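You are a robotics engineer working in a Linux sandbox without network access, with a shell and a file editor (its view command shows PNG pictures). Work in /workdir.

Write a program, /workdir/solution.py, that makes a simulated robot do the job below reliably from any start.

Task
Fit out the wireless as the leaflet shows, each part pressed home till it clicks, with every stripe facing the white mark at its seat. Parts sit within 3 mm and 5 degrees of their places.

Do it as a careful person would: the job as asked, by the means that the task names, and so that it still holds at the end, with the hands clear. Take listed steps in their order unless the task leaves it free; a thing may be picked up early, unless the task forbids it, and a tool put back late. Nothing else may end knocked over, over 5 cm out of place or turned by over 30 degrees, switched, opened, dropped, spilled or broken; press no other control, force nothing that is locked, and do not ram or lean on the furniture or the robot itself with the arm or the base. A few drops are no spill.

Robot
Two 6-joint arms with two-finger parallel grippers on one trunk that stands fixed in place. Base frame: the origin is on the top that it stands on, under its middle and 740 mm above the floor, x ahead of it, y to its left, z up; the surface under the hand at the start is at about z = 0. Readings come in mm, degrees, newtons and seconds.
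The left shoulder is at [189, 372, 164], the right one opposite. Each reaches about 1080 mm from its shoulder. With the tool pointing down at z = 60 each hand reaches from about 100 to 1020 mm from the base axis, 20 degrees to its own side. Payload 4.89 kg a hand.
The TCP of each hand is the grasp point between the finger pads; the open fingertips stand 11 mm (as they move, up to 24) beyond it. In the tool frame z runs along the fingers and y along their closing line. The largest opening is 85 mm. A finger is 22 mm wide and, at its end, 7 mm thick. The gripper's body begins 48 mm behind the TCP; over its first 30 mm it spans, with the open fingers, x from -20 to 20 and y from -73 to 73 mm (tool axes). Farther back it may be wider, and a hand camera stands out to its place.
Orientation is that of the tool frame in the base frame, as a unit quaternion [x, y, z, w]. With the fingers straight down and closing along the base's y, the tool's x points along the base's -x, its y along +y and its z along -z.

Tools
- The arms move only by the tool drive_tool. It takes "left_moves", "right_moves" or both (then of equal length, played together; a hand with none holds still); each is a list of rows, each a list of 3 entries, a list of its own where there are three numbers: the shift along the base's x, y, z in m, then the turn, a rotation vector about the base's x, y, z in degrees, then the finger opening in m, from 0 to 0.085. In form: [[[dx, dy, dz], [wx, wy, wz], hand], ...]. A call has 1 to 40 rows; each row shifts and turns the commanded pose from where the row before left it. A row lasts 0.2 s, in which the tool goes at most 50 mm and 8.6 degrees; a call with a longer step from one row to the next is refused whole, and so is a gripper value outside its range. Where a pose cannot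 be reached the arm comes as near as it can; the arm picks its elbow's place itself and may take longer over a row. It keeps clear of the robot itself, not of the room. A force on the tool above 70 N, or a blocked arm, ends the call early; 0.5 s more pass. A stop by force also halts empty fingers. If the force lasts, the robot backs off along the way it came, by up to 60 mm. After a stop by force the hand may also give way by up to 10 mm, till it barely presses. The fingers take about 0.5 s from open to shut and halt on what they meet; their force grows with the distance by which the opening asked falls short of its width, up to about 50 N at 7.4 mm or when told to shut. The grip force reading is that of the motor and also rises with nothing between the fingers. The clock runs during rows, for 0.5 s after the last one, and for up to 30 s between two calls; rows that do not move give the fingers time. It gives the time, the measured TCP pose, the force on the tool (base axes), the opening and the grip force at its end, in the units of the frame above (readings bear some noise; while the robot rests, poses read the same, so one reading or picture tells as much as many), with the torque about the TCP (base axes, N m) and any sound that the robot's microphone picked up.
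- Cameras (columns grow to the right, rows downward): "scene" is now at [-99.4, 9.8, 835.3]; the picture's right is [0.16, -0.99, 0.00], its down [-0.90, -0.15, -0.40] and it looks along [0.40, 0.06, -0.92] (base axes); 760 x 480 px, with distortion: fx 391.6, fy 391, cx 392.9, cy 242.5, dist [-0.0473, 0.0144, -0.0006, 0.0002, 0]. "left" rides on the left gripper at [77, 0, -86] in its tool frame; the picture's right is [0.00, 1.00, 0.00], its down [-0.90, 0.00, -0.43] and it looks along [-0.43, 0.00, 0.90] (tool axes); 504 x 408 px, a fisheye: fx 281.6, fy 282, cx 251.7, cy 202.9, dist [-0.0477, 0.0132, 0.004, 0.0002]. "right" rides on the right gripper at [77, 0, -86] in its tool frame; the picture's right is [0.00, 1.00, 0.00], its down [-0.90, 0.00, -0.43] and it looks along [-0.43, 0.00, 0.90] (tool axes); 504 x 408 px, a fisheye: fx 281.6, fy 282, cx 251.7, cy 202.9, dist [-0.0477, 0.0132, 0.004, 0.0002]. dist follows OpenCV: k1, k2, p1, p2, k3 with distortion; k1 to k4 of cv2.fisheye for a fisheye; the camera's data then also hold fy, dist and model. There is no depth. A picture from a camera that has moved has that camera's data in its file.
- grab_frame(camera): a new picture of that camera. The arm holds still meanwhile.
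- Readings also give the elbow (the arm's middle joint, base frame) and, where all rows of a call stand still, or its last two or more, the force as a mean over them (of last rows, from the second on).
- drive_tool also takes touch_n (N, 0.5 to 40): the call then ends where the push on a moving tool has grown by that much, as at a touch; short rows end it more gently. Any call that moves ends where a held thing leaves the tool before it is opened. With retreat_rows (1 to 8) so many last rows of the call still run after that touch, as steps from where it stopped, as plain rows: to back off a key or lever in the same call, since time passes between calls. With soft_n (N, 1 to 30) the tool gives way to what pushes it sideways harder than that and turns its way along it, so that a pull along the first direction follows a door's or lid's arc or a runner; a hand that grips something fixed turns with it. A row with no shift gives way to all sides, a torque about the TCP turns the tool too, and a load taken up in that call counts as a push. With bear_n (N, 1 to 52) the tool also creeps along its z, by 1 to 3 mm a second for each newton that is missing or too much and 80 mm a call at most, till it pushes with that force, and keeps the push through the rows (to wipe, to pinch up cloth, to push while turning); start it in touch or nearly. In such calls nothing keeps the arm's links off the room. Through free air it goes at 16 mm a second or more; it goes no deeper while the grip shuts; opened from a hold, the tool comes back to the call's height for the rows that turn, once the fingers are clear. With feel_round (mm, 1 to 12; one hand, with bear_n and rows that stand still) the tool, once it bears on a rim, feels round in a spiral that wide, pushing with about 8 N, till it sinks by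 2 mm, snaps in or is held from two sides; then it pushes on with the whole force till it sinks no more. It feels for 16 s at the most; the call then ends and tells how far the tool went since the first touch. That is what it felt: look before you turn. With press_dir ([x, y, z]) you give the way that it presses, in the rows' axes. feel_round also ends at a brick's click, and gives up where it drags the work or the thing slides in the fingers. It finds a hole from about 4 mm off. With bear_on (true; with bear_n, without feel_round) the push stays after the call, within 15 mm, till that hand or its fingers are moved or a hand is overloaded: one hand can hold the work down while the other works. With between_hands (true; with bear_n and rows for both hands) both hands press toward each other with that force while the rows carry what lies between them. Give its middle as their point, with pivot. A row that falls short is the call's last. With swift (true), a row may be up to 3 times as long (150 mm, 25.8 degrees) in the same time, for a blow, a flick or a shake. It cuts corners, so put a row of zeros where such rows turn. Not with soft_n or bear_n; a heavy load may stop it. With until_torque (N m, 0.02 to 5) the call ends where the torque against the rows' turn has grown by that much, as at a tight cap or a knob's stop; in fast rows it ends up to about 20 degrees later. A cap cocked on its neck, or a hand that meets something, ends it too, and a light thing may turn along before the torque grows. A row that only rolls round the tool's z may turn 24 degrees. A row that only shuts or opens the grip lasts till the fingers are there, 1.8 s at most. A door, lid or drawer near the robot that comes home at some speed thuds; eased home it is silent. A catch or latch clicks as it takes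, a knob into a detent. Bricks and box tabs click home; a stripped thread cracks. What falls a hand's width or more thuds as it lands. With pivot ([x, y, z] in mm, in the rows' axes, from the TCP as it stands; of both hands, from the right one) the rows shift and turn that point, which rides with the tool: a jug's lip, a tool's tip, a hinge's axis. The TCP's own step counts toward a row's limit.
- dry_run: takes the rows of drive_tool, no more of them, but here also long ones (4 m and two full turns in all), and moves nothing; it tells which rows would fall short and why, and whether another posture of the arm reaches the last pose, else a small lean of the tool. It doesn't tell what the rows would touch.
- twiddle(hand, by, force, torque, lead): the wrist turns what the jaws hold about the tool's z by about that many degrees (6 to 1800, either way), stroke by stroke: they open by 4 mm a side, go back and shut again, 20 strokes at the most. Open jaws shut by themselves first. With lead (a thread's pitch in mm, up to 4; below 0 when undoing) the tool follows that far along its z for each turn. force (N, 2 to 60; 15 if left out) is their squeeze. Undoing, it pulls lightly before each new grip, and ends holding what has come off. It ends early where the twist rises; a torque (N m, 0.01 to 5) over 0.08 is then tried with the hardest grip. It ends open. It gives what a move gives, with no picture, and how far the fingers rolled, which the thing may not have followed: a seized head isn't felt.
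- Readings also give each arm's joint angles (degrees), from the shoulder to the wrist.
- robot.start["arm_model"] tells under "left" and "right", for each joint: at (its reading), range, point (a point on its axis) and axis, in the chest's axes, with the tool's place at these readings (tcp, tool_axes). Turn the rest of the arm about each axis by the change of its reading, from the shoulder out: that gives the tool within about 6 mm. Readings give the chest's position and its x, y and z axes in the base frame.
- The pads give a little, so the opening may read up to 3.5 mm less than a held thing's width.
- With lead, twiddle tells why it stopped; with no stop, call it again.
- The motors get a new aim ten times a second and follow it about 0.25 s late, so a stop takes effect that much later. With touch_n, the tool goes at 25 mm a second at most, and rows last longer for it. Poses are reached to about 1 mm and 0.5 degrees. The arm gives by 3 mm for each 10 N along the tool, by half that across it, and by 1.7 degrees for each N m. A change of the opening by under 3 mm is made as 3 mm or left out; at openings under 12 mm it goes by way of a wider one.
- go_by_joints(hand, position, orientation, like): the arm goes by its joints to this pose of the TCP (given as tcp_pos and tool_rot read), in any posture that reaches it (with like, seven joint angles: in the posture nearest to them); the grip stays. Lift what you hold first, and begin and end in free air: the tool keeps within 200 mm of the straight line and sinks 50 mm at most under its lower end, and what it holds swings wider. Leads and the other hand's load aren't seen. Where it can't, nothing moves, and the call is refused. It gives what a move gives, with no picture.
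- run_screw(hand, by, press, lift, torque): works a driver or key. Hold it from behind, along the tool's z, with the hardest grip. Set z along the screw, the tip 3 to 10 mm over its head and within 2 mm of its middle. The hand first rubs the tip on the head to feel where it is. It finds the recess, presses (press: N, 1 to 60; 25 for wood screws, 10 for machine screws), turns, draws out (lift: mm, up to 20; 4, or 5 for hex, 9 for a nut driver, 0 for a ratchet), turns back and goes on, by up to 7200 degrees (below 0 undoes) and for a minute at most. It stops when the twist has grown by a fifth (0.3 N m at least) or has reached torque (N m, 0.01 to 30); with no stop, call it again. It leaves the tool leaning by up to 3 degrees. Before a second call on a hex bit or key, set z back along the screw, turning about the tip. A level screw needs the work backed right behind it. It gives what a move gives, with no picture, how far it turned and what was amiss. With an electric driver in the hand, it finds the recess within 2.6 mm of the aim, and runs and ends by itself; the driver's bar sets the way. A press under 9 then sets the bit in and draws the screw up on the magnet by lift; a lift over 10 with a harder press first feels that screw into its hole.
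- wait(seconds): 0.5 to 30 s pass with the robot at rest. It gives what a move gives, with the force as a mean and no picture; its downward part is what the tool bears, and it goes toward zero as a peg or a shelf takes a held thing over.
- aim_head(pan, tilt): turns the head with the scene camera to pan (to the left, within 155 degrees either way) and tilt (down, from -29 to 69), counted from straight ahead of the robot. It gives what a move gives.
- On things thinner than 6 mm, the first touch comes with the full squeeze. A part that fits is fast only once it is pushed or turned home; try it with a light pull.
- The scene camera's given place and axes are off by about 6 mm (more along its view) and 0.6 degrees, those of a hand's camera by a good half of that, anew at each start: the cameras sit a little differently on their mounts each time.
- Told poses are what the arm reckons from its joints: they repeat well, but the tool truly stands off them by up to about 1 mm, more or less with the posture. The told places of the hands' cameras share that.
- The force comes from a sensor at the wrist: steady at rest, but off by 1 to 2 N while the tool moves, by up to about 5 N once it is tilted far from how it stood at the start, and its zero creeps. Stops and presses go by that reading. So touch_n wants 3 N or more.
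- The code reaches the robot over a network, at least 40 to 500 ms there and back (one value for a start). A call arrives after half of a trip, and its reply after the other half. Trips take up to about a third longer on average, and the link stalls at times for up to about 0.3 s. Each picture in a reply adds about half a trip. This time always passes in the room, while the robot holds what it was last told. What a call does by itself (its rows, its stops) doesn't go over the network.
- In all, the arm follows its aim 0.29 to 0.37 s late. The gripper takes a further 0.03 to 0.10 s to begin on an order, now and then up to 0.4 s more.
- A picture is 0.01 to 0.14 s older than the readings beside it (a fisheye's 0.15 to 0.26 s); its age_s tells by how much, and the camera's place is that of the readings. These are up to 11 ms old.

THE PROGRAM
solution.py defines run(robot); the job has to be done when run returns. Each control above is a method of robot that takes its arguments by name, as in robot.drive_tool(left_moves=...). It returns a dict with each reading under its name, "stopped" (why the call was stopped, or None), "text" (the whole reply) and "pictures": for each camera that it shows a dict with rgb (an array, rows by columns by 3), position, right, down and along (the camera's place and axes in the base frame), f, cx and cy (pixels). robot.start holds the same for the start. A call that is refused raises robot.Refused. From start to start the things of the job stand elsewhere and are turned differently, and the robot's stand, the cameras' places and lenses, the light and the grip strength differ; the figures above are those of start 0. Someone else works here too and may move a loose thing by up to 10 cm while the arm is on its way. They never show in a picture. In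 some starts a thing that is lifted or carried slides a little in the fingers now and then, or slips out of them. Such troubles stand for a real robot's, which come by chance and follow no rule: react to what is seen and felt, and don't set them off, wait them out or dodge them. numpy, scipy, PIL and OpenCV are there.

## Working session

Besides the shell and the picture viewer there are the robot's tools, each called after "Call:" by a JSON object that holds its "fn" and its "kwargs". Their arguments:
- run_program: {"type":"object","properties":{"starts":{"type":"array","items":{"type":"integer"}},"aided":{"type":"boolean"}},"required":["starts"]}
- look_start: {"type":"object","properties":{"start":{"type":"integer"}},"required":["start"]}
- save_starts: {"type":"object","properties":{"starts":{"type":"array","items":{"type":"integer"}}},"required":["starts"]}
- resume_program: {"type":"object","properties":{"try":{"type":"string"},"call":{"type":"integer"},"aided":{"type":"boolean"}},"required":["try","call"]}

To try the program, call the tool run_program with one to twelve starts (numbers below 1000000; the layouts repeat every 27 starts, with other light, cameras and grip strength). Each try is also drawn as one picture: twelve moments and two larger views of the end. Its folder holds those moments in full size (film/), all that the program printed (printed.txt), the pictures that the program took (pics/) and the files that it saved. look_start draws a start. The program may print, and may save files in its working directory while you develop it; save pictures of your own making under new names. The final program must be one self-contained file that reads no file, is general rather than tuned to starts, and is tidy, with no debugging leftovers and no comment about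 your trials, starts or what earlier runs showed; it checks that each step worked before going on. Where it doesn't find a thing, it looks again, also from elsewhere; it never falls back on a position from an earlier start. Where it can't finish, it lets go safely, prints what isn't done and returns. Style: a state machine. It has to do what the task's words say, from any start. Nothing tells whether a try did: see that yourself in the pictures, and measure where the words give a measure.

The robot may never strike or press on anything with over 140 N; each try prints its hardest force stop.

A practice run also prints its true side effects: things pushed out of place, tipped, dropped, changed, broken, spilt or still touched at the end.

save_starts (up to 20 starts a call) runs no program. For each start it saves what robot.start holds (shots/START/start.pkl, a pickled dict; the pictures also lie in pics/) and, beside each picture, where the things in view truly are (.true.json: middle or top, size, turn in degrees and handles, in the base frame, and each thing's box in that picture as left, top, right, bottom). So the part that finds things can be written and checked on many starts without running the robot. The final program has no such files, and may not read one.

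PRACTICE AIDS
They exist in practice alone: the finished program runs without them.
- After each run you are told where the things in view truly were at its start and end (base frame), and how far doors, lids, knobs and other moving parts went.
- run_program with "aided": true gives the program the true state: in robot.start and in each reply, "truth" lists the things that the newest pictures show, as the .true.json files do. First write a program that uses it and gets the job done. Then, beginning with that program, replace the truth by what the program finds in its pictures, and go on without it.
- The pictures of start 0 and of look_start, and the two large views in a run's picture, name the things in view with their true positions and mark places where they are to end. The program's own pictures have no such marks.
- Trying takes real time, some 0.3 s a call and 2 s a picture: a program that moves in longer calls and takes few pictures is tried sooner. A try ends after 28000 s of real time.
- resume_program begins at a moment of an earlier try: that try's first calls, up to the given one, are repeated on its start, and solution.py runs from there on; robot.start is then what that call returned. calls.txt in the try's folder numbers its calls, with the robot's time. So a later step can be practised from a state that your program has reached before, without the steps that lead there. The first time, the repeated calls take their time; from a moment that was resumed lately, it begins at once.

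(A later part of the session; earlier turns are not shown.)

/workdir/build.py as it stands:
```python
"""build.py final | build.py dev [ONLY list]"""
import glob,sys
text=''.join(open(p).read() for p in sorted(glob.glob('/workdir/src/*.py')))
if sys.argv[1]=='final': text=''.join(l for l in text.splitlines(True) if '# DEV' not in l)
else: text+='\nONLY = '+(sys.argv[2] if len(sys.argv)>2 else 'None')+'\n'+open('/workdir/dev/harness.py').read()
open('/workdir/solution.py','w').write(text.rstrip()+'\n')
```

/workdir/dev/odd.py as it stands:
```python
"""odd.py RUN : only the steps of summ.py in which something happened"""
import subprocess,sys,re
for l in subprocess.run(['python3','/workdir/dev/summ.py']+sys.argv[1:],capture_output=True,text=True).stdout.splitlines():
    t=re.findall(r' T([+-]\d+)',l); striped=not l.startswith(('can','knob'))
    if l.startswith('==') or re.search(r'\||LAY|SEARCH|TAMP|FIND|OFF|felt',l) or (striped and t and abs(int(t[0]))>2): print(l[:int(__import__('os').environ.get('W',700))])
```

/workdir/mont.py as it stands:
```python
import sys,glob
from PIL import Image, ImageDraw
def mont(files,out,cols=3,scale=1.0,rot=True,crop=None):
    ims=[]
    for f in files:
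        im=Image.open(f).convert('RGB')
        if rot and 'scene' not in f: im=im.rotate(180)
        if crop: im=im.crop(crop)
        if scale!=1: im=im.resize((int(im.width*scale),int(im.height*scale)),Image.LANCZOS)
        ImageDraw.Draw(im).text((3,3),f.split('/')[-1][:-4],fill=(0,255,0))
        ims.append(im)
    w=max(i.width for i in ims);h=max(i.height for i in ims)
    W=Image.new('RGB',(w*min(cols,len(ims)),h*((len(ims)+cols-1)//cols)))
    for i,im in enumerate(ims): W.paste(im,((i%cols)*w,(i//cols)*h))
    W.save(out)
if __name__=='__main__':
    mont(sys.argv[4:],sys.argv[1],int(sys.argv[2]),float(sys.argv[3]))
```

```bash
cd /workdir && ls runs/038_start148/pics/*.png | sed -n 55,100p | xargs -n1 basename | tr '\n' ' '; P=runs/038_start148/pics; python3 mont.py v/a.png 4 0.85 $(ls $P/*.png | awk -F/ '{n=substr($NF,1,3)+0; if (n>=290 && n<=365) print $0}' | head -16)
```

```text
240_right.png 246_right.png 250_right.png 251_left.png 261_right.png 263_right.png 265_right.png 267_right.png 271_left.png 274_left.png 292_left.png 296_right.png 302_right.png 306_right.png 307_left.png 313_left.png 316_left.png 318_left.png 323_right.png 324_left.png 334_left.png 336_left.png 338_left.png 344_right.png 345_left.png 354_left.png 356_left.png 358_left.png 364_right.png 365_left.png 374_left.png 376_left.png 378_left.png 384_right.png 385_left.png 394_left.png 396_left.png 398_left.png 404_right.png 405_left.png 414_left.png 416_left.png 418_left.png 424_right.png 425_left.png 434_left.png 
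```

View /workdir/v/a.png

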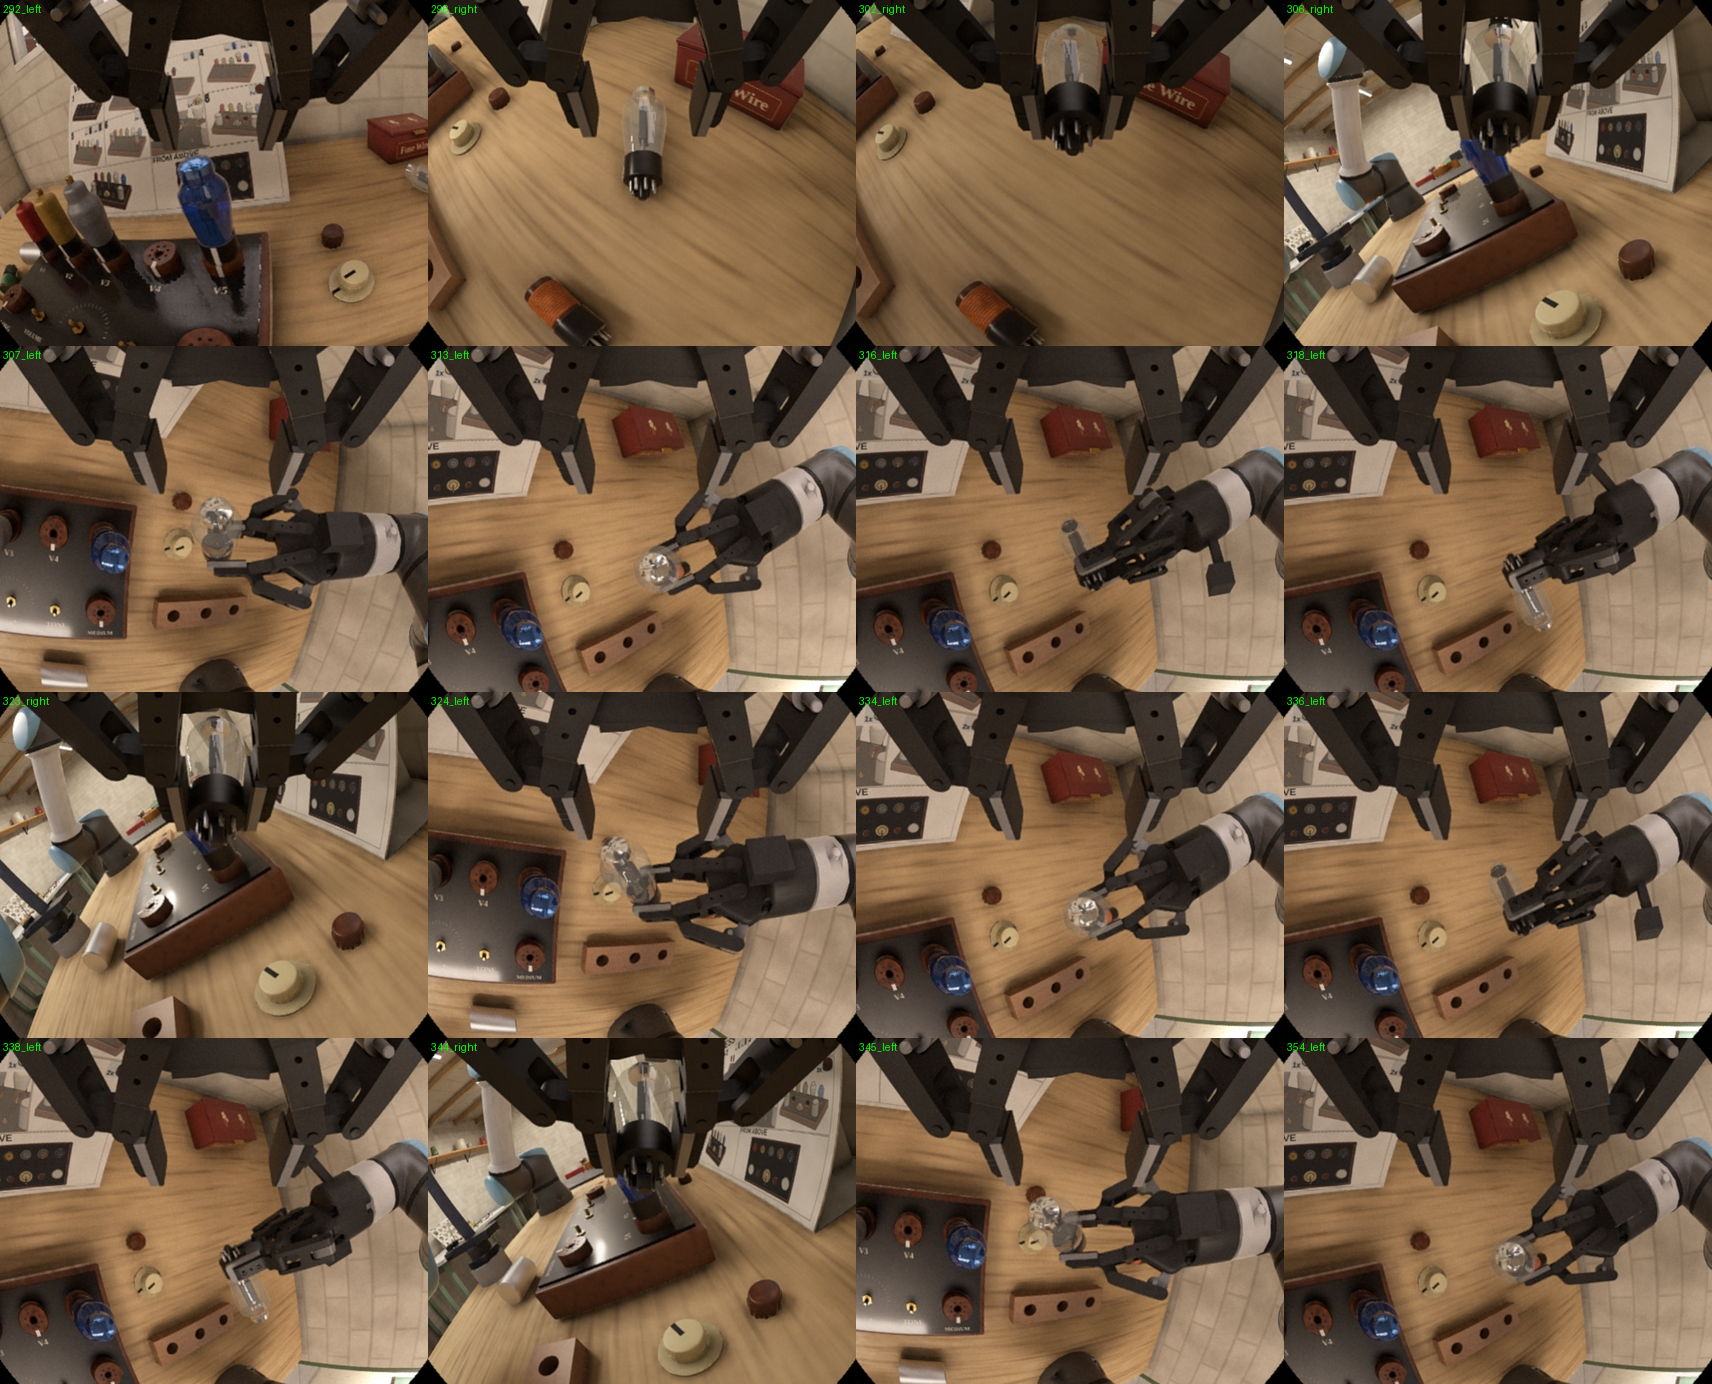

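```bash
cd /workdir && cp solution.py final_037.py
python3 build.py dev && cat dev/harness.py && cat src/h_parts.py
```

```text
# ================= development harness (not part of the final program)
import pickle, time, resource, os
_look = Body.look
LOG, SNAPS = [], []
TRUTH = {}
def _state(): return getattr(Job, 'now', '')
def look(self, arm):
    reply = self.robot.grab_frame(camera=arm.hand); picture = reply["pictures"][arm.hand]
    balls = np.concatenate([each.balls(tool=hand_balls(each.width))[0] for each in self.arms])
    job = Job.me; hold = job.hold
    LOG.append(dict(hand=arm.hand, state=_state(), step=job.step and job.step.kind.name, picture={k: v for k, v in picture.items() if k != 'rgb'}, balls=balls.astype(np.float32),
                    tools={a.hand: a.pose.copy() for a in self.arms}, correction=arm.camera.correction.copy(), truth=reply.get('truth'), case=job.bench.case,
                    hold=hold and (hold.arm.hand, hold.kind.name, hold.pose.copy()), part=job.part and job.part.pose))
    Job.truth = reply.get('truth') or []
    view = View(arm.camera, picture, balls); view.n = len(LOG) - 1
    return view
Body.look = look
_rows = Body.run_rows
def run_rows(self, arm, steps, rest=2, **o):
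    real = self.robot.drive_tool
    def drive(**k):
        r = real(**k); Job.t = r['time']
        if r.get('heard') and 'snap' not in str(r['heard']): print('   HEARD', r['heard'], r['time'])
        if r['stopped'] and not {'touch_n', 'bear_n', 'until_torque'} & set(k): print('   STOP', r['stopped'][:160], r['time'])
        if 'short' in r['text']:
            print('   SHORT', [l for l in r['text'].splitlines() if 'short' in l][0][:300], np.round(r['left_joint angles']), np.round(r['right_joint angles']), r['left_tcp_pos'], r['right_tcp_pos'])
        if 'feel_round' in k or 'until_torque' in k: print('   TEXT', r['stopped'], [l for l in r['text'].splitlines() if not l.startswith(('left_', 'right_', 'chest', 'head', 'time'))])
        return r
    class R: drive_tool = staticmethod(drive)
    keep, self.robot = self.robot, R
    try: return _rows(self, arm, steps, rest, **o)
    finally: self.robot = keep
Body.run_rows = run_rows
def _wrap(name):
    f = getattr(Job, name)
    def g(self):
        Job.now = name
        if name == 'next_step' or VERBOSE: print(f'[{getattr(Job, "t", 0):.0f}s cpu{time.process_time():.0f} #{len(LOG)}] {name}', (self.to_do[0].kind.name if self.to_do else '') if name == 'next_step' else '')
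        if name == 'recover':
            b = self.bench
            SNAPS.append(dict(n=len(LOG), case=b.case, room=(b.right, b.left, b.back), edges=b.edges, fixtures=[b.fixtures.get(t) for t in (LEAFLET, COFFER, *RACKS)],
                              parts=[(p.kind.name, p.pose, p.seat, p.mouth_known) for p in b.parts], part=self.part and b.parts.index(self.part), why=str(self.trouble),
                              arms=[(a.pose, a.q, a.width, a.opening, a.load, list(a.shunned), a.caution, a.stop) for a in self.body.arms],
                              hold=self.hold and (self.hold.arm.hand, self.hold.pose, self.hold.width, self.hold.from_top)))
        out = f(self)
        if name == 'inspect' or (name == 'come_over_seat' and VERBOSE):
            ts = [t for t in Job.truth if self.step.kind.name.split()[0] in t['name'] and 'tilt' in t and 'rack' not in t['name']]
            cs = [t for t in Job.truth if 'case' in t['name']]
            if ts and cs and name == 'inspect':
                C = upright([*cs[0]['centre'][:2], 0], cs[0]['yaw']); t = min(ts, key=lambda t: np.linalg.norm(transform(inverse(C), t['centre'])[:2] - self.step.foot[:2]))
                print('   TRUTH', np.round(transform(inverse(C), t['centre']) - self.step.foot - Z * self.step.kind.length / 2, 1), 'yaw', wrap(t['yaw'] - cs[0]['yaw']), 'tilt', t['tilt'])
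        return out
    g.__name__ = name
    setattr(Job, name, g)
VERBOSE = True
for _n in ('start survey plan_ahead next_step search approach grasp find_in_hand pass_to_top pass_back measure lay_down set_down come_over_seat lower feel_round align centre_key turn_dial press tamp inspect recover finish').split(): _wrap(_n)
def run(robot):
    import sys, builtins
    np.set_printoptions(suppress=True, linewidth=200)
    out = open('trace.txt', 'w', buffering=1); real = builtins.print
    def pr(*a, **k):
        real(*a, **k, file=out)
        if str(a[0]).startswith('Not done'): real(str(a[0])[:110])
    globals()['print'] = pr
    Job.me = job = Job(robot)
    ST = int(os.getcwd().split('start')[-1]) if 'start' in os.getcwd() else -1; print('cwd', os.getcwd())
    if os.path.exists('/workdir/dev/force.py'): exec(open('/workdir/dev/force.py').read(), globals() | locals())
    elif ONLY: job.to_do = [STEPS[i] for i in ONLY]
    try: job.run()
    finally:
        pickle.dump(LOG, open('log.pkl', 'wb')); pickle.dump(SNAPS, open('snaps.pkl', 'wb'))
        real('end', getattr(Job, 't', 0), 'cpu', round(time.process_time()), 'MB', resource.getrusage(0).ru_maxrss // 1024)


# ---------------------------------------------------------------- the parts

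BASE_RADIUS, BASE_LOW, BASE_HIGH, STRIPE_RADIUS = 15.0, 14.0, 34.0, 16.0
BASE = [(0, 4), (3, 4), (3, 10.5), (BASE_LOW, 10.5), (BASE_LOW, BASE_RADIUS), (BASE_HIGH, BASE_RADIUS)]
BASE_RIMS = [(BASE_LOW, BASE_RADIUS, -1), (BASE_HIGH, BASE_RADIUS, 0)]


@dataclass(eq=False)
class Kind:
    """A kind of part. Its frame stands at its foot, with z to its top and the stripe toward -y."""
    name: str
    colour: str
    outline: list  # height and radius, from the foot up
    rims: list  # height, radius and the way that the face beside it looks (0 for a change of colour)
    hold: float  # height of the TCP when it is held from above
    lean: float = 90.0  # of its axis above the level, as it rests on the bench
    striped: bool = True
    bore: float = 0.0  # radius of the opening in its foot
    side_lean: float = 0.0  # of a standing kind that has fallen on its side

    def __post_init__(self):
        self.heights, self.radii = np.array(self.outline, float).T
        self.length, self.radius = self.heights[-1], self.radii.max()
        self.plugs, self.lies = self.outline[:len(BASE)] == BASE, self.lean < 45
        self.crown = self.heights[self.radii > 4.5][-1]  # where its body ends, below any cap

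    def radius_at(self, height):
        return np.interp(height, self.heights + 1e-6 * np.arange(len(self.heights)), self.radii, 0, 0)

    def width_at(self, low, high):
        """Its greatest width between two heights."""
        return 2 * self.radius_at(np.linspace(low, high, 16)).max()

    def resting(self, x, y, yaw, slope=0.0):
        """Its pose on the bench, with its middle over x, y and its top (or its x) toward yaw and raised by slope."""
        if not self.lies and not slope:
            return upright([x, y, 0], yaw)
        lean = np.radians(self.lean + slope)
        axis = heading(yaw) * np.cos(lean) + Z * np.sin(lean)
        rise = np.max(self.radii * np.cos(lean) - (self.heights - self.length / 2) * np.sin(lean))
        return frame([x, y, rise], axis, np.cross(axis, heading(yaw + 90))) @ shift(-Z * self.length / 2)

    def middle(self, pose):
        return transform(pose, Z * self.length / 2)

    def place_of(self, pose):
        """Its x, y and yaw, as resting() takes them."""
        return [*self.middle(pose)[:2], bearing(pose[:3, 2 if self.lies else 0])]

    def askew(self, pose):
        """By how much its axis leans otherwise than when it rests as usual."""
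        return abs(90 - angle_between(pose[:3, 2], Z) - self.lean)

    def end_for_end(self, pose):
        return pose @ shift(Z * self.length) @ turn(X * 180)

    @cached_property
    def slabs(self):
        """Cylinders (low, high, radius) that hold it."""
        cuts = [0.0]
        for height in np.arange(1.0, self.length):
            if np.ptp(self.radius_at(np.arange(cuts[-1] + 0.5, height + 1))) > 3 and height - cuts[-1] > 3:
                cuts.append(height)
        cuts.append(self.length)
        return [(low, high, self.width_at(low + 0.5, high - 0.5) / 2) for low, high in zip(cuts, cuts[1:])]

    def solids(self, pose):
        return [cylinder(pose, *slab) for slab in self.slabs]

    def balls(self, pose):
        """Balls that fill it."""
        heights = np.linspace(min(12, self.length / 2), max(self.length - 12, self.length / 2), 6)
        radii = [self.width_at(height - 8, height + 8) / 2 + 1 for height in heights]
        return np.column_stack([transform(pose, heights[:, None] * Z), radii])

    @cached_property
    def skin(self):
        """Points all over it and at its middle, as balls of no size."""
        heights = np.linspace(0, self.length, 8)
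        rings = [*self.outline, *zip(heights, self.radius_at(heights)), (self.length / 2, 0)]
        return np.concatenate([np.insert(ring(radius, 12), [2, 2], [z, 0], 1) for z, radius in rings])

    @cached_property
    def fillings(self):
        """Points well inside it, with the colours that they show in; clear glass only pales what is behind it."""
        def inside(low, high):
            heights = np.linspace(low, high, 4)
            return np.concatenate([np.insert(ring(0.65 * self.radius_at(z), 5), [2, 2], [z, 0], 1) for z in heights])

        base = [(inside(BASE_LOW + 4, BASE_HIGH - 6), "black grey" if self is CLEAR else "black")] * self.plugs
        return base + [(inside(BASE_HIGH + 8 if self.plugs else 4, self.crown - 6), self.colour)] * (self is not CLEAR)

    def cover(self, low, high, inset=2.5):
        """Points within its side view between two heights, counted from its middle."""
        points = patch((low + inset, high - inset), (-24, 24), 3)
        return points[np.abs(points[:, 1]) < self.radius_at(points[:, 0]) - inset] - [self.length / 2, 0]

    def flanks(self, low, high, beyond=5.0):
        heights = np.arange(low, high, 4)
        radii = self.radius_at(heights) + beyond
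        return np.concatenate([np.stack([heights, side * radii], 1) for side in (-1, 1)]) - [self.length / 2, 0]

    @cached_property
    def pattern(self):
        """How it looks on a map."""
        if not self.lies:
            inside = np.concatenate([ring(share * self.radius, 12) for share in (0.3, 0.5, 0.8)])
            around = np.concatenate([ring(self.radius + 5), ring(self.radius + 12)])
            mark = patch((0, 0), (-4, -13), 1.5) if self.striped else inside
            return [(inside, self.colour, 0.8 if self.striped else 0.5), (mark, DARK + " gold grey", 0.5),
                    (around, self.colour, -0.8)]
        low, half = BASE_HIGH if self.plugs else 0.0, self.length / 2
        around = np.concatenate([self.flanks(low + 2, self.crown), patch((self.crown + 5 - half,) * 2, (-10, 10))])
        if not self.plugs:
            around = np.concatenate([around, patch((-5 - half,) * 2, (-16, 16))])
            return [(self.cover(0, self.crown), self.colour, 1.0), (around, self.colour + " black", -0.6)]
        return [(self.cover(low, self.crown), self.colour, 0.6), (around, self.colour, -0.4),
                (self.cover(BASE_LOW, BASE_HIGH), "black", 0.4), (self.flanks(BASE_LOW, BASE_HIGH), "black", -0.15)]

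    def edges(self, eye):
        """Points on the edges that an eye (in its frame) sees, and the way along the edge at each."""
        away, side = np.hypot(eye[0], eye[1]), bearing(eye)
        heights = np.arange(BASE_LOW + 2 if self.plugs else 2, self.crown - 1, 2.5)
        radii = self.radius_at(heights)
        slopes = self.radius_at(heights + 0.5) - self.radius_at(heights - 0.5)
        cosines = (radii + slopes * (eye[2] - heights)) / away
        keep = (np.abs(cosines) < 0.9) & (np.abs(slopes) < 1.2)
        points, ways = [], []
        from_side = self.lies or away > 1.5 * abs(eye[2])
        for sign in (-1, 1) if from_side else ():
            out = heading(side + sign * np.degrees(np.arccos(cosines[keep])))
            points.append(out * radii[keep, None] + Z * heights[keep, None])
            ways.append(out * slopes[keep, None] + Z)
        for height, radius, facing in self.rims:
            out = heading(side + np.arange(0, 360, 10))
            near = (out @ eye - radius) / away
            seen = (near > 0) != (facing * (eye[2] - height) > 0)
            out = out[seen & ((np.abs(near) > 0.35) | (not from_side))]
            points.append(out * radius + Z * height)
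            ways.append(np.cross(Z, out))
        if self.bore and eye[2] < -0.2 * away:
            out = heading(np.arange(0, 360, 10.0))
            points.append(out * self.bore)
            ways.append(np.cross(Z, out))
        return np.concatenate(points), np.concatenate(ways)


def valve(name, colour, bulb, cap, hold, lean):
    top = bulb[-1][0]
    return Kind(name, colour, BASE + bulb + [(top, 3.3), (top + 7, 3.3)] * cap, BASE_RIMS, hold, lean)


def coil(name, colour):
    return Kind(name, colour, BASE + [(34, 14.2), (62, 14.2), (66, 13.5)], BASE_RIMS + [(66, 13.5, 1)], 67, -3)


RED = valve("red valve", "red", [(34, 14.7), (74, 14.7), (79, 13.2), (82, 10.3), (84, 5)], True, 80, -1)
GOLD = valve("gold valve", "gold", [(34, 14.7), (82, 14.7), (87, 13.2), (90, 10.3), (92, 5)], True, 88, -1)
GREY = valve("grey valve", PALE, [(34, 14.6), (66, 18.2), (73, 18.3), (78, 16.8), (84, 12.3), (87, 11.7),
                                  (96, 11.5), (98, 9), (99, 5)], True, 83, 3)
BLUE = valve("blue valve", "blue", [(34, 14.3), (66, 17.7), (76, 18.1), (80, 17), (86, 12), (89, 11.3),
                                    (99, 11.2), (102, 7)], False, 84, 3)
CLEAR = valve("clear valve", PALE, [(34, 14.3), (72, 19.3), (85, 19.6), (89, 18), (95, 13), (98, 12),
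                                    (109, 11.8), (112, 7)], False, 92, 5)
GREEN, ORANGE = coil("green coil", "green"), coil("orange coil", "orange")
CAN = Kind("can", PALE, [(0, 22), (73, 22), (75, 21)], [(0, 22, -1), (0, 22, 0), (74.5, 21.5, 1), (74.5, 21.5, 0)],
           75, 0, striped=False, bore=20.0)
SKIRT = 3.0
DIAL = Kind("dial", "cream", [(0, 24), (SKIRT, 24), (SKIRT, 14.6), (21, 14.6)],
            [(0, 24, -1), (SKIRT, 24, 1), (21, 14.6, 1)], 29, side_lean=-27.0)
KNOB = Kind("knob", "brown", [(0, 13), (18, 13)], [(0, 13, -1), (18, 13, 1)], 28, striped=False)

SURELY, PLAINLY, FAINTLY = 0.6, 0.53, 0.42  # scores of a part's fit to pictures
RESTING_SLACK = {True: (1.2, 6, 6, 8, 2), False: (5, 5, 0.2, 0.2, 0.2)}  # for lying and for standing parts


def fit_outline(kind, sightings, guess, slack, reach=3.0):
    """Fits the part's edges to views, each given with the pose of the frame that the part is fixed in.

    The slack is how far the guess may be off along its axes and about its x and y. Returns the pose in that
    frame and the share of the edge points that found an edge.
    """
    pivot = shift(Z * kind.length / 2)
    pose, moved, share = guess, np.zeros(5), 0.0
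    offsets = np.linspace(-3, 3, 25)
    for blur in reach * np.geomspace(1, 0.01, 16):
        rows, targets, weights, hits = [], [], [], []
        for view, holder in sightings:
            place = holder @ pose
            points, ways = kind.edges(transform(inverse(place), view.eye))
            world = transform(place, points)
            pixels = view.project(world)
            distance = np.linalg.norm(world - view.eye, axis=1)
            clear = view.camera.sees(pixels, 6) & (lookup(view.blocked, pixels, cv2.INTER_NEAREST) > distance + 20)
            if clear.sum() < 8:
                continue
            points, ways, world, pixels = points[clear], ways[clear], world[clear], pixels[clear]
            normals = unit(view.project(transform(place, points + 0.1 * ways)) - pixels)[:, ::-1] * [1, -1]
            pulls = np.sum((view.project(world[:, None] + place[:3, :3].T) - pixels[:, None]) * normals[:, None], 2)
            twists = np.cross(points - pivot[:3, 3], pulls)[:, :2] * np.pi / 180
            spread = max(1.1, blur * view.camera.focal[0] / distance.mean())
            along = pixels[:, None] + normals[:, None] * (offsets * spread)[:, None]
            inner, outer = (lookup(view.colours, along + side * normals[:, None]) for side in (-0.75, 0.75))
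            strength = np.sum((outer - inner) ** 2, 2)
            votes = (strength / (1 + strength / 2500)) ** 1.5 * np.exp(-offsets ** 2 / 2) + 1e-3
            rows.append(np.concatenate([pulls, twists], 1))
            targets.append(votes @ offsets * spread / votes.sum(1) * 1.4)
            middle = strength[:, 9:16].max(1)
            weights.append(middle / (middle + 120) / spread ** 2)
            hits.append((middle > 60) & (middle > 0.7 * strength[:, 4:21].max(1)))
        if not rows:
            return guess, 0.0
        rows, targets, weights = np.concatenate(rows), np.concatenate(targets), np.concatenate(weights)
        prior = 4 / np.square(slack)
        change = np.linalg.solve(rows.T * weights @ rows + np.diag(prior), rows.T * weights @ targets - prior * moved)
        moved += change
        pose = pose @ pivot @ shift(change[:3]) @ turn([*change[3:], 0]) @ inverse(pivot)
        share = np.concatenate(hits).mean()
    return pose, share


def colour_fits(kind, sightings, poses):
    """For each of the poses, the share of the part's inside that shows in its colours."""
    fits, counts = np.zeros((2, len(poses)))
    for view, holder in sightings:
        for points, colours in kind.fillings:
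            points = place_balls(holder @ poses, points)[..., :3]
            pixels = view.project(points)
            shown = view.shows(points, pixels)
            fits += np.sum(lookup(view.layer(colours), pixels) * shown, 1)
            counts += shown.sum(1)
    return fits / np.maximum(counts, 12)


def bore_shows(sightings, pose):
    """1 if a foot that faces a view has a shaft's dark hole in its middle, -1 if it has none; else 0."""
    view, foot = min(((view, holder @ pose) for view, holder in sightings),
                     key=lambda each: unit(each[0].eye - each[1][:3, 3]) @ each[1][:3, 2])
    if unit(view.eye - foot[:3, 3]) @ foot[:3, 2] > -0.3:
        return 0
    middle, around = (lookup(view.grey, view.project(transform(foot, np.insert(points, 2, 0, 1))))
                      for points in (patch((-2, 2), (-2, 2), 1), ring(7)))
    return 1 if middle.min() < np.median(around) - 0.3 else -1


def fit_and_score(kind, sightings, guess, slack):
    """How plainly the sightings show the part near the guess, and its pose."""
    pose, share = fit_outline(kind, sightings, guess, slack, reach=4.0)
    if kind.plugs:
        return 0.7 * share + 0.3 * colour_fits(kind, sightings, pose[None])[0], pose
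    return share + (0 if kind.lies else 0.15 * bore_shows(sightings, pose)), pose


def best_fit(kind, sightings, guesses, slack):
    """The best score and pose from the guesses, of which the first is favoured."""
    fits = [fit_and_score(kind, sightings, guess, slack) for guess in guesses]
    return max([fits[0]] + [(score - 0.03, pose) for score, pose in fits[1:]], key=lambda fit: fit[0])


def fit_resting(kind, views, guess):
    """The pose of a part on the bench, from a guess that may be some way off along its axis."""
    sightings = [(view, np.eye(4)) for view in views]
    fits = [fit_outline(kind, sightings, guess @ shift(Z * along), RESTING_SLACK[kind.lies])
            for along in ((0, -6, 6) if kind.lies else (0,))]
    return max(fits, key=lambda fit: fit[1])


def mouth_darkness(view, pose):
    """How much darker than the wood a can's foot end looks."""
    disc = np.column_stack([np.concatenate([ring(8, 8), ring(14, 12)]), np.zeros(20)])
    return -np.median(lookup(view.tones, view.project(transform(pose, disc)))[:, 0])


def shows_anode(view, pose):
    """Whether a pale valve is darker along its middle than at its flanks, as only the clear one is."""
    def shade(offsets):
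        return np.median(lookup(view.tones, view.project(middle + np.outer(offsets, side)[:, None]))[..., 0])

    middle = transform(pose, np.arange(56, 78, 2.0)[:, None] * Z)
    side = unit(np.cross(view.eye - pose[:3, 3], pose[:3, 2]))
    return shade([-2, 0, 2]) - shade([-13, -10, 10, 13]) < -0.07


def shade_round(view, pose, angles):
    """The brightness of a base at these angles round its axis."""
    points = heading(angles) * STRIPE_RADIUS + np.arange(17.0, 31.5, 1.5)[:, None, None] * Z
    return np.median(lookup(view.grey, view.project(transform(pose, points))), 0)


def stripe_in(shades):
    """The index at which a stripe stands out most from shades taken a degree apart, and by how much it does."""
    core, flank = np.convolve(shades, np.ones(11) / 11, "same"), np.convolve(shades, np.ones(5) / 5, "same")
    contrast = core[15:-15] - np.maximum(flank[2:-28], flank[28:-2])
    best = 15 + contrast.argmax()
    near = np.arange(best - 13, best + 14)
    weights = np.clip(shades[near] - core[best] + 0.7 * contrast.max(), 0, 0.5 * abs(contrast.max())) + 1e-9
    return near @ weights / weights.sum(), contrast.max()


def dial_turned(view, pose):
    """The dial's pose, turned so that its -y lies along the black stripe; and how plainly that shows."""
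    stripe = np.array([[0, -r, 21.3] for r in np.arange(1.5, 13.0)] + [[0, -r, 4.0] for r in np.arange(17, 23.0)])

    def contrast(yaws, offsets, inside, outside):
        across = np.add.outer(offsets, [-outside, -inside, inside, outside])
        local = stripe + across[..., None, None] * X
        points = transform(pose, np.einsum("aij,bcdj->abcdi", spins(yaws)[:, :3, :3], local))
        a, b, c, d = np.moveaxis(lookup(view.grey, view.project(points)), 2, 0)
        return np.sqrt(np.maximum(a - b, 0) * np.maximum(d - c, 0)).mean(2).max(1)

    yaws = np.arange(0, 360, 4.0)
    plain = contrast(yaws, np.array([-1.0, 0, 1]), 0.8, 3.2)
    yaws = yaws[plain.argmax()] + np.arange(-14, 14.1, 0.5)
    fine = contrast(yaws, np.arange(-2, 2.1, 0.1), 1.1, 2.1)
    best = np.average(yaws, weights=np.maximum(fine - 0.9 * fine.max(), 1e-9))
    return pose @ turn(Z * best), plain.max()


def stripe_off(kind, view, pose):
    """By how much an upright part's stripe is seen to be turned from the pose's -y; 0 if none shows."""
    if kind.plugs:
        index, contrast = stripe_in(shade_round(view, pose, -90 + np.arange(-45.0, 46)))
        return index - 45 if contrast > 0.3 else 0.0
    return wrap(bearing(dial_turned(view, pose)[0][:3, 0]) - bearing(pose[:3, 0])) if kind.striped else 0.0
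```

Call:
{"fn": "run_program", "kwargs": {"starts": [148,150], "aided": true}}

```text
start 148: the program ran to its end; ended at 1623 s after 743 calls; force stops 0; side effects: none; picture: runs/039_start148/film.png
truly, at the start (base frame, mm): wireless case middle [336.0, -65.0, 33.0], turned -90.0 degrees; red valve middle [392.0, 320.0, 15.0], turned -157.0 degrees; gold valve middle [165.0, 34.0, 15.0], turned -117.0 degrees; grey valve middle [454.0, 266.0, 18.0], turned 58.0 degrees; clear valve middle [495.0, -494.0, 19.0], turned 154.0 degrees; blue valve middle [248.0, -519.0, 17.0], turned 91.0 degrees; green coil middle [342.0, 199.0, 15.0], turned -76.0 degrees; screening can middle [407.0, 148.0, 22.0], turned 96.0 degrees; orange coil middle [347.0, -546.0, 15.0], turned 163.0 degrees; screening can middle [150.0, -122.0, 22.0], turned 86.0 degrees; fluted knob middle [474.0, 57.0, 9.0], turned 155.0 degrees; fluted knob middle [445.0, -300.0, 9.0], turned 103.0 degrees; tuning dial middle [380.0, -307.0, 11.0], turned -157.0 degrees; wireless leaflet middle [630.0, -48.0, 133.0], turned -91.0 degrees; coffer lid middle [645.0, -525.0, 59.0], turned to -0.0 degrees (shut 0.0, open 100.0); spares coffer middle [646.0, -525.0, 28.0], turned -84.0 degrees
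truly, at the end (base frame, mm): wireless case middle [336.0, -65.0, 33.0], turned -90.0 degrees; red valve middle [388.0, 55.0, 97.0], turned -91.0 degrees; gold valve middle [388.0, -5.0, 101.0], turned -90.0 degrees; grey valve middle [388.0, -65.0, 104.0], turned -90.0 degrees; clear valve middle [388.0, -125.0, 107.0], turned -90.0 degrees; blue valve middle [388.0, -185.0, 102.0], turned -90.0 degrees; screening can middle [296.0, 55.0, 88.0], turned -60.0 degrees; orange coil middle [296.0, -185.0, 84.0], turned -90.0 degrees; screening can middle [296.0, -185.0, 88.0], turned -50.0 degrees; fluted knob middle [291.0, -5.0, 63.0], turned 104.0 degrees; fluted knob middle [291.0, -125.0, 63.0], turned 103.0 degrees; tuning dial middle [296.0, -65.0, 65.0], turned -91.0 degrees; wireless leaflet middle [630.0, -48.0, 133.0], turned -91.0 degrees
truly, parts that move: coffer lid turns from 0 (shut) to 100 (open) degrees: -0 at the start, -0 to -0 on the way, -0 at the end
end 1622.5 cpu 64 MB 257

start 150: the program ran to its end; ended at 1296 s after 586 calls; force stops 0; side effects: none; picture: runs/039_start150/film.png
truly, at the start (base frame, mm): wireless case middle [336.0, -165.0, 33.0], turned -90.0 degrees; red valve middle [337.0, 258.0, 15.0], turned -169.0 degrees; gold valve middle [342.0, 134.0, 15.0], turned -14.0 degrees; grey valve middle [117.0, 287.0, 18.0], turned -171.0 degrees; clear valve middle [307.0, -620.0, 19.0], turned 45.0 degrees; blue valve middle [167.0, -518.0, 17.0], turned -95.0 degrees; green coil middle [116.0, 197.0, 15.0], turned 167.0 degrees; screening can middle [444.0, 126.0, 22.0], turned 73.0 degrees; orange coil middle [158.0, -220.0, 15.0], turned 120.0 degrees; screening can middle [510.0,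 -432.0, 22.0], turned -162.0 degrees; fluted knob middle [449.0, 40.0, 9.0], turned -56.0 degrees; fluted knob middle [428.0, -398.0, 9.0], turned -153.0 degrees; tuning dial middle [508.0, -529.0, 11.0], turned -123.0 degrees; wireless leaflet middle [614.0, -160.0, 133.0], turned -95.0 degrees; coffer lid middle [646.0, -625.0, 59.0], turned to -0.0 degrees (shut 0.0, open 100.0); spares coffer middle [646.0, -625.0, 28.0], turned -84.0 degrees
truly, at the end (base frame, mm): wireless case middle [336.0, -165.0, 33.0], turned -90.0 degrees; red valve middle [387.0, -45.0, 97.0], turned -89.0 degrees; gold valve middle [387.0, -105.0, 101.0], turned -90.0 degrees; grey valve middle [388.0, -165.0, 104.0], turned -90.0 degrees; clear valve middle [388.0, -225.0, 107.0], turned -90.0 degrees; blue valve middle [388.0, -285.0, 102.0], turned -90.0 degrees; screening can middle [295.0, -45.0, 88.0], turned -141.0 degrees; screening can middle [296.0, -285.0, 88.0], turned -30.0 degrees; fluted knob middle [290.0, -105.0, 63.0], turned -76.0 degrees; fluted knob middle [291.0, -225.0, 63.0], turned -139.0 degrees; tuning dial middle [296.0, -165.0, 65.0], turned -91.0 degrees; wireless leaflet middle [614.0, -160.0, 133.0], turned -95.0 degrees; long valve rack middle [177.0, 138.0, 11.0], turned -84.0 degrees; short valve rack middle [265.0, -463.0, 11.0], turned -97.0 degrees
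truly, parts that move: coffer lid turns from 0 (shut) to 100 (open) degrees: -0 at the start, -0 to -0 on the way, -0 at the end
end 1296.3 cpu 52 MB 234
```

```bash
cd /workdir && python3 dev/odd.py 039; grep -n "clear valve" -A28 runs/039_start148/trace.txt | head -90; cat dev/rl.py dev/show.py dev/snap.py
```

```text
== 039_start148
clear  #62 r0.52 |#64 pass_to_top: the clear valve is not plainly seen in the hand| FIND_IN_HAND |#66 found 0.5 15| r0.47 |#69 pass_to_top: the hands touched| FIND_IN_HAND |#71 found 0.53 2| r0.48 |#74 pass_to_top: the hands touched| FIND_IN_HAND |#76 found 0.54 2| r0.46 |#79 pass_to_top: the hands touched| FIND_IN_HAND |#81 found 0.49 2| r0.44 |#84 pass_to_top: the hands touched| FIND_IN_HAND |#86 found 0.55 2| r0.51 |#89 pass_to_top: the hands touched| FIND_IN_HAND |#91 found 0.5 4| r0.49 |#94 pass_to_top: the hands touched| FIND_IN_HAND |#96 found 0.53 3| r0.54 |#99 pass_to_top: the hands touched| FIND_IN_HAND |#101 found 0.53 16| r0.53 s h2.4 K-0.7 F22.4 i0.9 T+0
knob   #165 h7.7 h5.7 h3.6 TAMP F29.2 i0.0 T-166
== 039_start150
134:[572s cpu25 #62] next_step clear valve
135-[572s cpu25 #62] approach 
136-[581s cpu26 #63] grasp 
137-  refit 0.6
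138-[591s cpu26 #64] pass_to_top 
139-  refit 0.52
140:pass_to_top: the clear valve is not plainly seen in the hand
141-[600s cpu27 #66] recover 
142-[602s cpu27 #66] find_in_hand 
143-  found 0.5 15
144-[617s cpu28 #69] pass_to_top 
145-  refit 0.47
146-pass_to_top: the hands touched
147-[642s cpu28 #71] recover 
148-[643s cpu28 #71] find_in_hand 
149-  found 0.53 2
150-[658s cpu30 #74] pass_to_top 
151-  refit 0.48
152-pass_to_top: the hands touched
153-[682s cpu30 #76] recover 
154-[684s cpu30 #76] find_in_hand 
155-  found 0.54 2
156-[699s cpu31 #79] pass_to_top 
157-  refit 0.46
158-pass_to_top: the hands touched
159-[723s cpu32 #81] recover 
160-[724s cpu32 #81] find_in_hand 
161-  found 0.49 2
162-[739s cpu33 #84] pass_to_top 
163-  refit 0.44
164-pass_to_top: the hands touched
165-[764s cpu33 #86] recover 
166-[766s cpu33 #86] find_in_hand 
167-  found 0.55 2
168-[780s cpu34 #89] pass_to_top 
--
211:inspect clear valve 0.67 [-0.6 -0.4  0.2] 0.9
212-   TRUTH [0. 0. 0.] yaw 0.0 tilt 0
213-[1003s cpu43 #113] plan_ahead 
214-[1003s cpu43 #113] next_step green coil
215-[1003s cpu43 #113] approach 
216-[1012s cpu44 #114] grasp 
217-  refit 0.83
218-[1022s cpu44 #115] pass_to_top 
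219-  refit 0.72
220-[1046s cpu45 #117] measure 
221-  sight 0.82
222-  sight 0.75
223-  sight 0.81
224-  sight 0.82
225-stripes [[52.57, 1.04], [86.5, 0.0], [141.55, 0.12]] expected 100.0 seen 99.7 1.43
226-[1069s cpu46 #121] come_over_seat 
227-[1076s cpu46 #122] lower 
228-touch at 2.8 [0.6 0.2 1.7] 
229-[1088s cpu47 #123] align 
230-[1089s cpu47 #123] centre_key 
231-   TEXT None ["right joints allow a turn about the tool's z of: [320.0, -20.0]"]
232-   TEXT stopped in row 15 (right hand): the torque grew by the amount asked; the commanded pose is now the measured one ["right joints allow a turn about the tool's z of: [320.0, -20.0]", 'stopped in row 15 (right hand): the torque grew by the amount asked; the commanded pose is now the measured one']
233-key 13.7 [-0.1  0.1 -0.5]
234-   TEXT None ["right joints allow a turn about the tool's z of: [300.0, -40.0]"]
235-   TEXT stopped in row 11 (right hand): the torque grew by the amount asked; the commanded pose is now the measured one ["right joints allow a turn about the tool's z of: [300.0, -50.0]", 'stopped in row 11 (right hand): the torque grew by the amount asked; the commanded pose is now the measured one']
236-key -14.8 [ 0.2 -0.5 -0.2]
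237-keymid -0.6
238-[1103s cpu47 #123] press 
239-  push -0.8 [ 0.6 -0.5  7.6] 
"""run-log tools: exec(open('dev/rl.py').read())"""
exec(open('/workdir/dev/ds.py').read())
np.set_printoptions(suppress=True,linewidth=200,precision=2)
KN={k.name:k for k in (RED,GOLD,GREY,BLUE,CLEAR,GREEN,ORANGE,CAN,DIAL,KNOB)}
def rlog(name):
    d=glob.glob(f'/workdir/runs/{name}*')[0] if not name.startswith('/') else name
    L=pickle.load(open(d+'/log.pkl','rb')); pics=sorted(p for p in glob.glob(d+'/pics/*.png') if not p.split('/')[-1].startswith('000'))
    return L,pics
def rview(L,pics,i):
    e=L[i]; p=dict(e['picture'],rgb=np.array(Image.open(pics[i]).convert('RGB')))
    cam=Camera(p,e['tools'][e['hand']]); cam.correction=[x for x in L if x['hand']==e['hand']][-1]['correction']
    return View(cam,p,e['balls'].astype(float))
def tname(k): return {'can':'screening can','dial':'tuning dial','knob':'fluted knob'}.get(k.name,k.name)
def truth_of(e,kind,near):
    ts=[t for t in e['truth'] or [] if t['name']==tname(kind)]
    return min(ts,key=lambda t:np.linalg.norm(np.array(t['centre'])-near)) if ts else None
def draw(view,kind,pose,z=2,col=(0,255,0),im=None,half=110):
    im=cv2.resize(view.rgb,None,fx=z,fy=z,interpolation=cv2.INTER_CUBIC) if im is None else im
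    pts,_=kind.edges(transform(inverse(pose),view.eye))
    for p in view.project(transform(pose,pts)): cv2.circle(im,tuple(int(v) for v in np.round((p+.5)*z-.5)),1 if z>2 else 0,col,-1)
    return im
def crop(im,view,point,half,z):
    c=(view.project(np.array(point,float))*z).astype(int); h=half*z
    im=np.pad(im,((h,h),(h,h),(0,0))); c=np.clip(c,0,np.array(im.shape[1::-1])-2*h); return im[c[1]:c[1]+2*h,c[0]:c[0]+2*h]
"""show.py RUN i j k ... : the looks with the believed hold / part drawn"""
_a=__import__('sys').argv[1:]
exec(open('/workdir/dev/rl.py').read())
L,pics=rlog(_a[0]); ims=[]; half=int(__import__('os').environ.get('HALF',0))
for i in map(int,_a[1:]):
    e=L[i]; v=rview(L,pics,i); k=KN.get(e['step']); W=None
    if e['hold']: W=e['tools'][e['hold'][0]]@e['hold'][2]
    elif e['part'] is not None: W=e['part']
    im=cv2.resize(v.rgb,None,fx=2,fy=2,interpolation=cv2.INTER_CUBIC)
    if W is not None:
        try: im=draw(v,k,W,2,im=im)
        except Exception as x: print(x)
        t=truth_of(e,k,k.middle(W))
        print(i,e['state'],e['hand'],'believed',np.round(k.middle(W)),np.round(W[:3,2],2),'true',t and (t['centre'],t['yaw'],t['tilt']))
    if half and W is not None: im=crop(im,v,k.middle(W),half,2)
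    else: im=cv2.resize(im,None,fx=.5,fy=.5,interpolation=cv2.INTER_AREA)
    ims.append(label(im[::-1,::-1],f"{i} {e['state']} {e['hand']}"))
save(tile(ims,min(3,len(ims))))
"""snapshot tools: bench_of(snap)"""
__name__='x'
exec(open('/workdir/dev/rl.py').read())
def snaps_of(name): return pickle.load(open(glob.glob(f'/workdir/runs/{name}*')[0]+'/snaps.pkl','rb'))
def bench_of(s):
    b=Bench(); b.unexplored=[]; b.case=s['case']; b.right,b.left,b.back=s['room']; b.edges=s.get('edges',(b.right,b.left))
    b.fixtures={t:p for t,p in zip((LEAFLET,COFFER,*RACKS),s['fixtures']) if p is not None}
    b.parts=[Part(KN[n],p,seat,m) for n,p,seat,m in s['parts']]
    return b
```

```bash
cd /workdir && HALF=90 python3 dev/show.py 039_start148 63 64 65 66 67 68 69 70 71
```

```text
63 grasp right believed [ 490. -498.   89.] [0.8  0.59 0.07] true ([490.0, -497.0, 88.0], 151.0, 86)
64 pass_to_top right believed [ 417. -270.  160.] [0.46 0.54 0.7 ] true ([415.0, -269.0, 158.0], -88.0, 45)
65 pass_to_top left believed [ 417. -270.  160.] [0.46 0.54 0.7 ] true ([415.0, -269.0, 158.0], -88.0, 45)
66 find_in_hand left believed [ 411. -312.  178.] [0.3  0.75 0.59] true ([411.0, -311.0, 178.0], -81.0, 52)
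67 find_in_hand left believed [ 425. -349.  138.] [ 0.65 -0.41 -0.64] true ([425.0, -349.0, 137.0], -58.0, 128)
68 find_in_hand left believed [ 372. -347.  158.] [-0.95 -0.31  0.02] true ([371.0, -347.0, 157.0], -70.0, 90)
69 pass_to_top right believed [ 416. -271.  161.] [0.45 0.55 0.7 ] true ([415.0, -260.0, 154.0], -79.0, 56)
70 pass_to_top left believed [ 416. -271.  161.] [0.45 0.55 0.7 ] true ([415.0, -260.0, 154.0], -79.0, 56)
71 find_in_hand left believed [ 414. -322.  184.] [0.37 0.55 0.75] true ([412.0, -311.0, 178.0], -82.0, 52)
```

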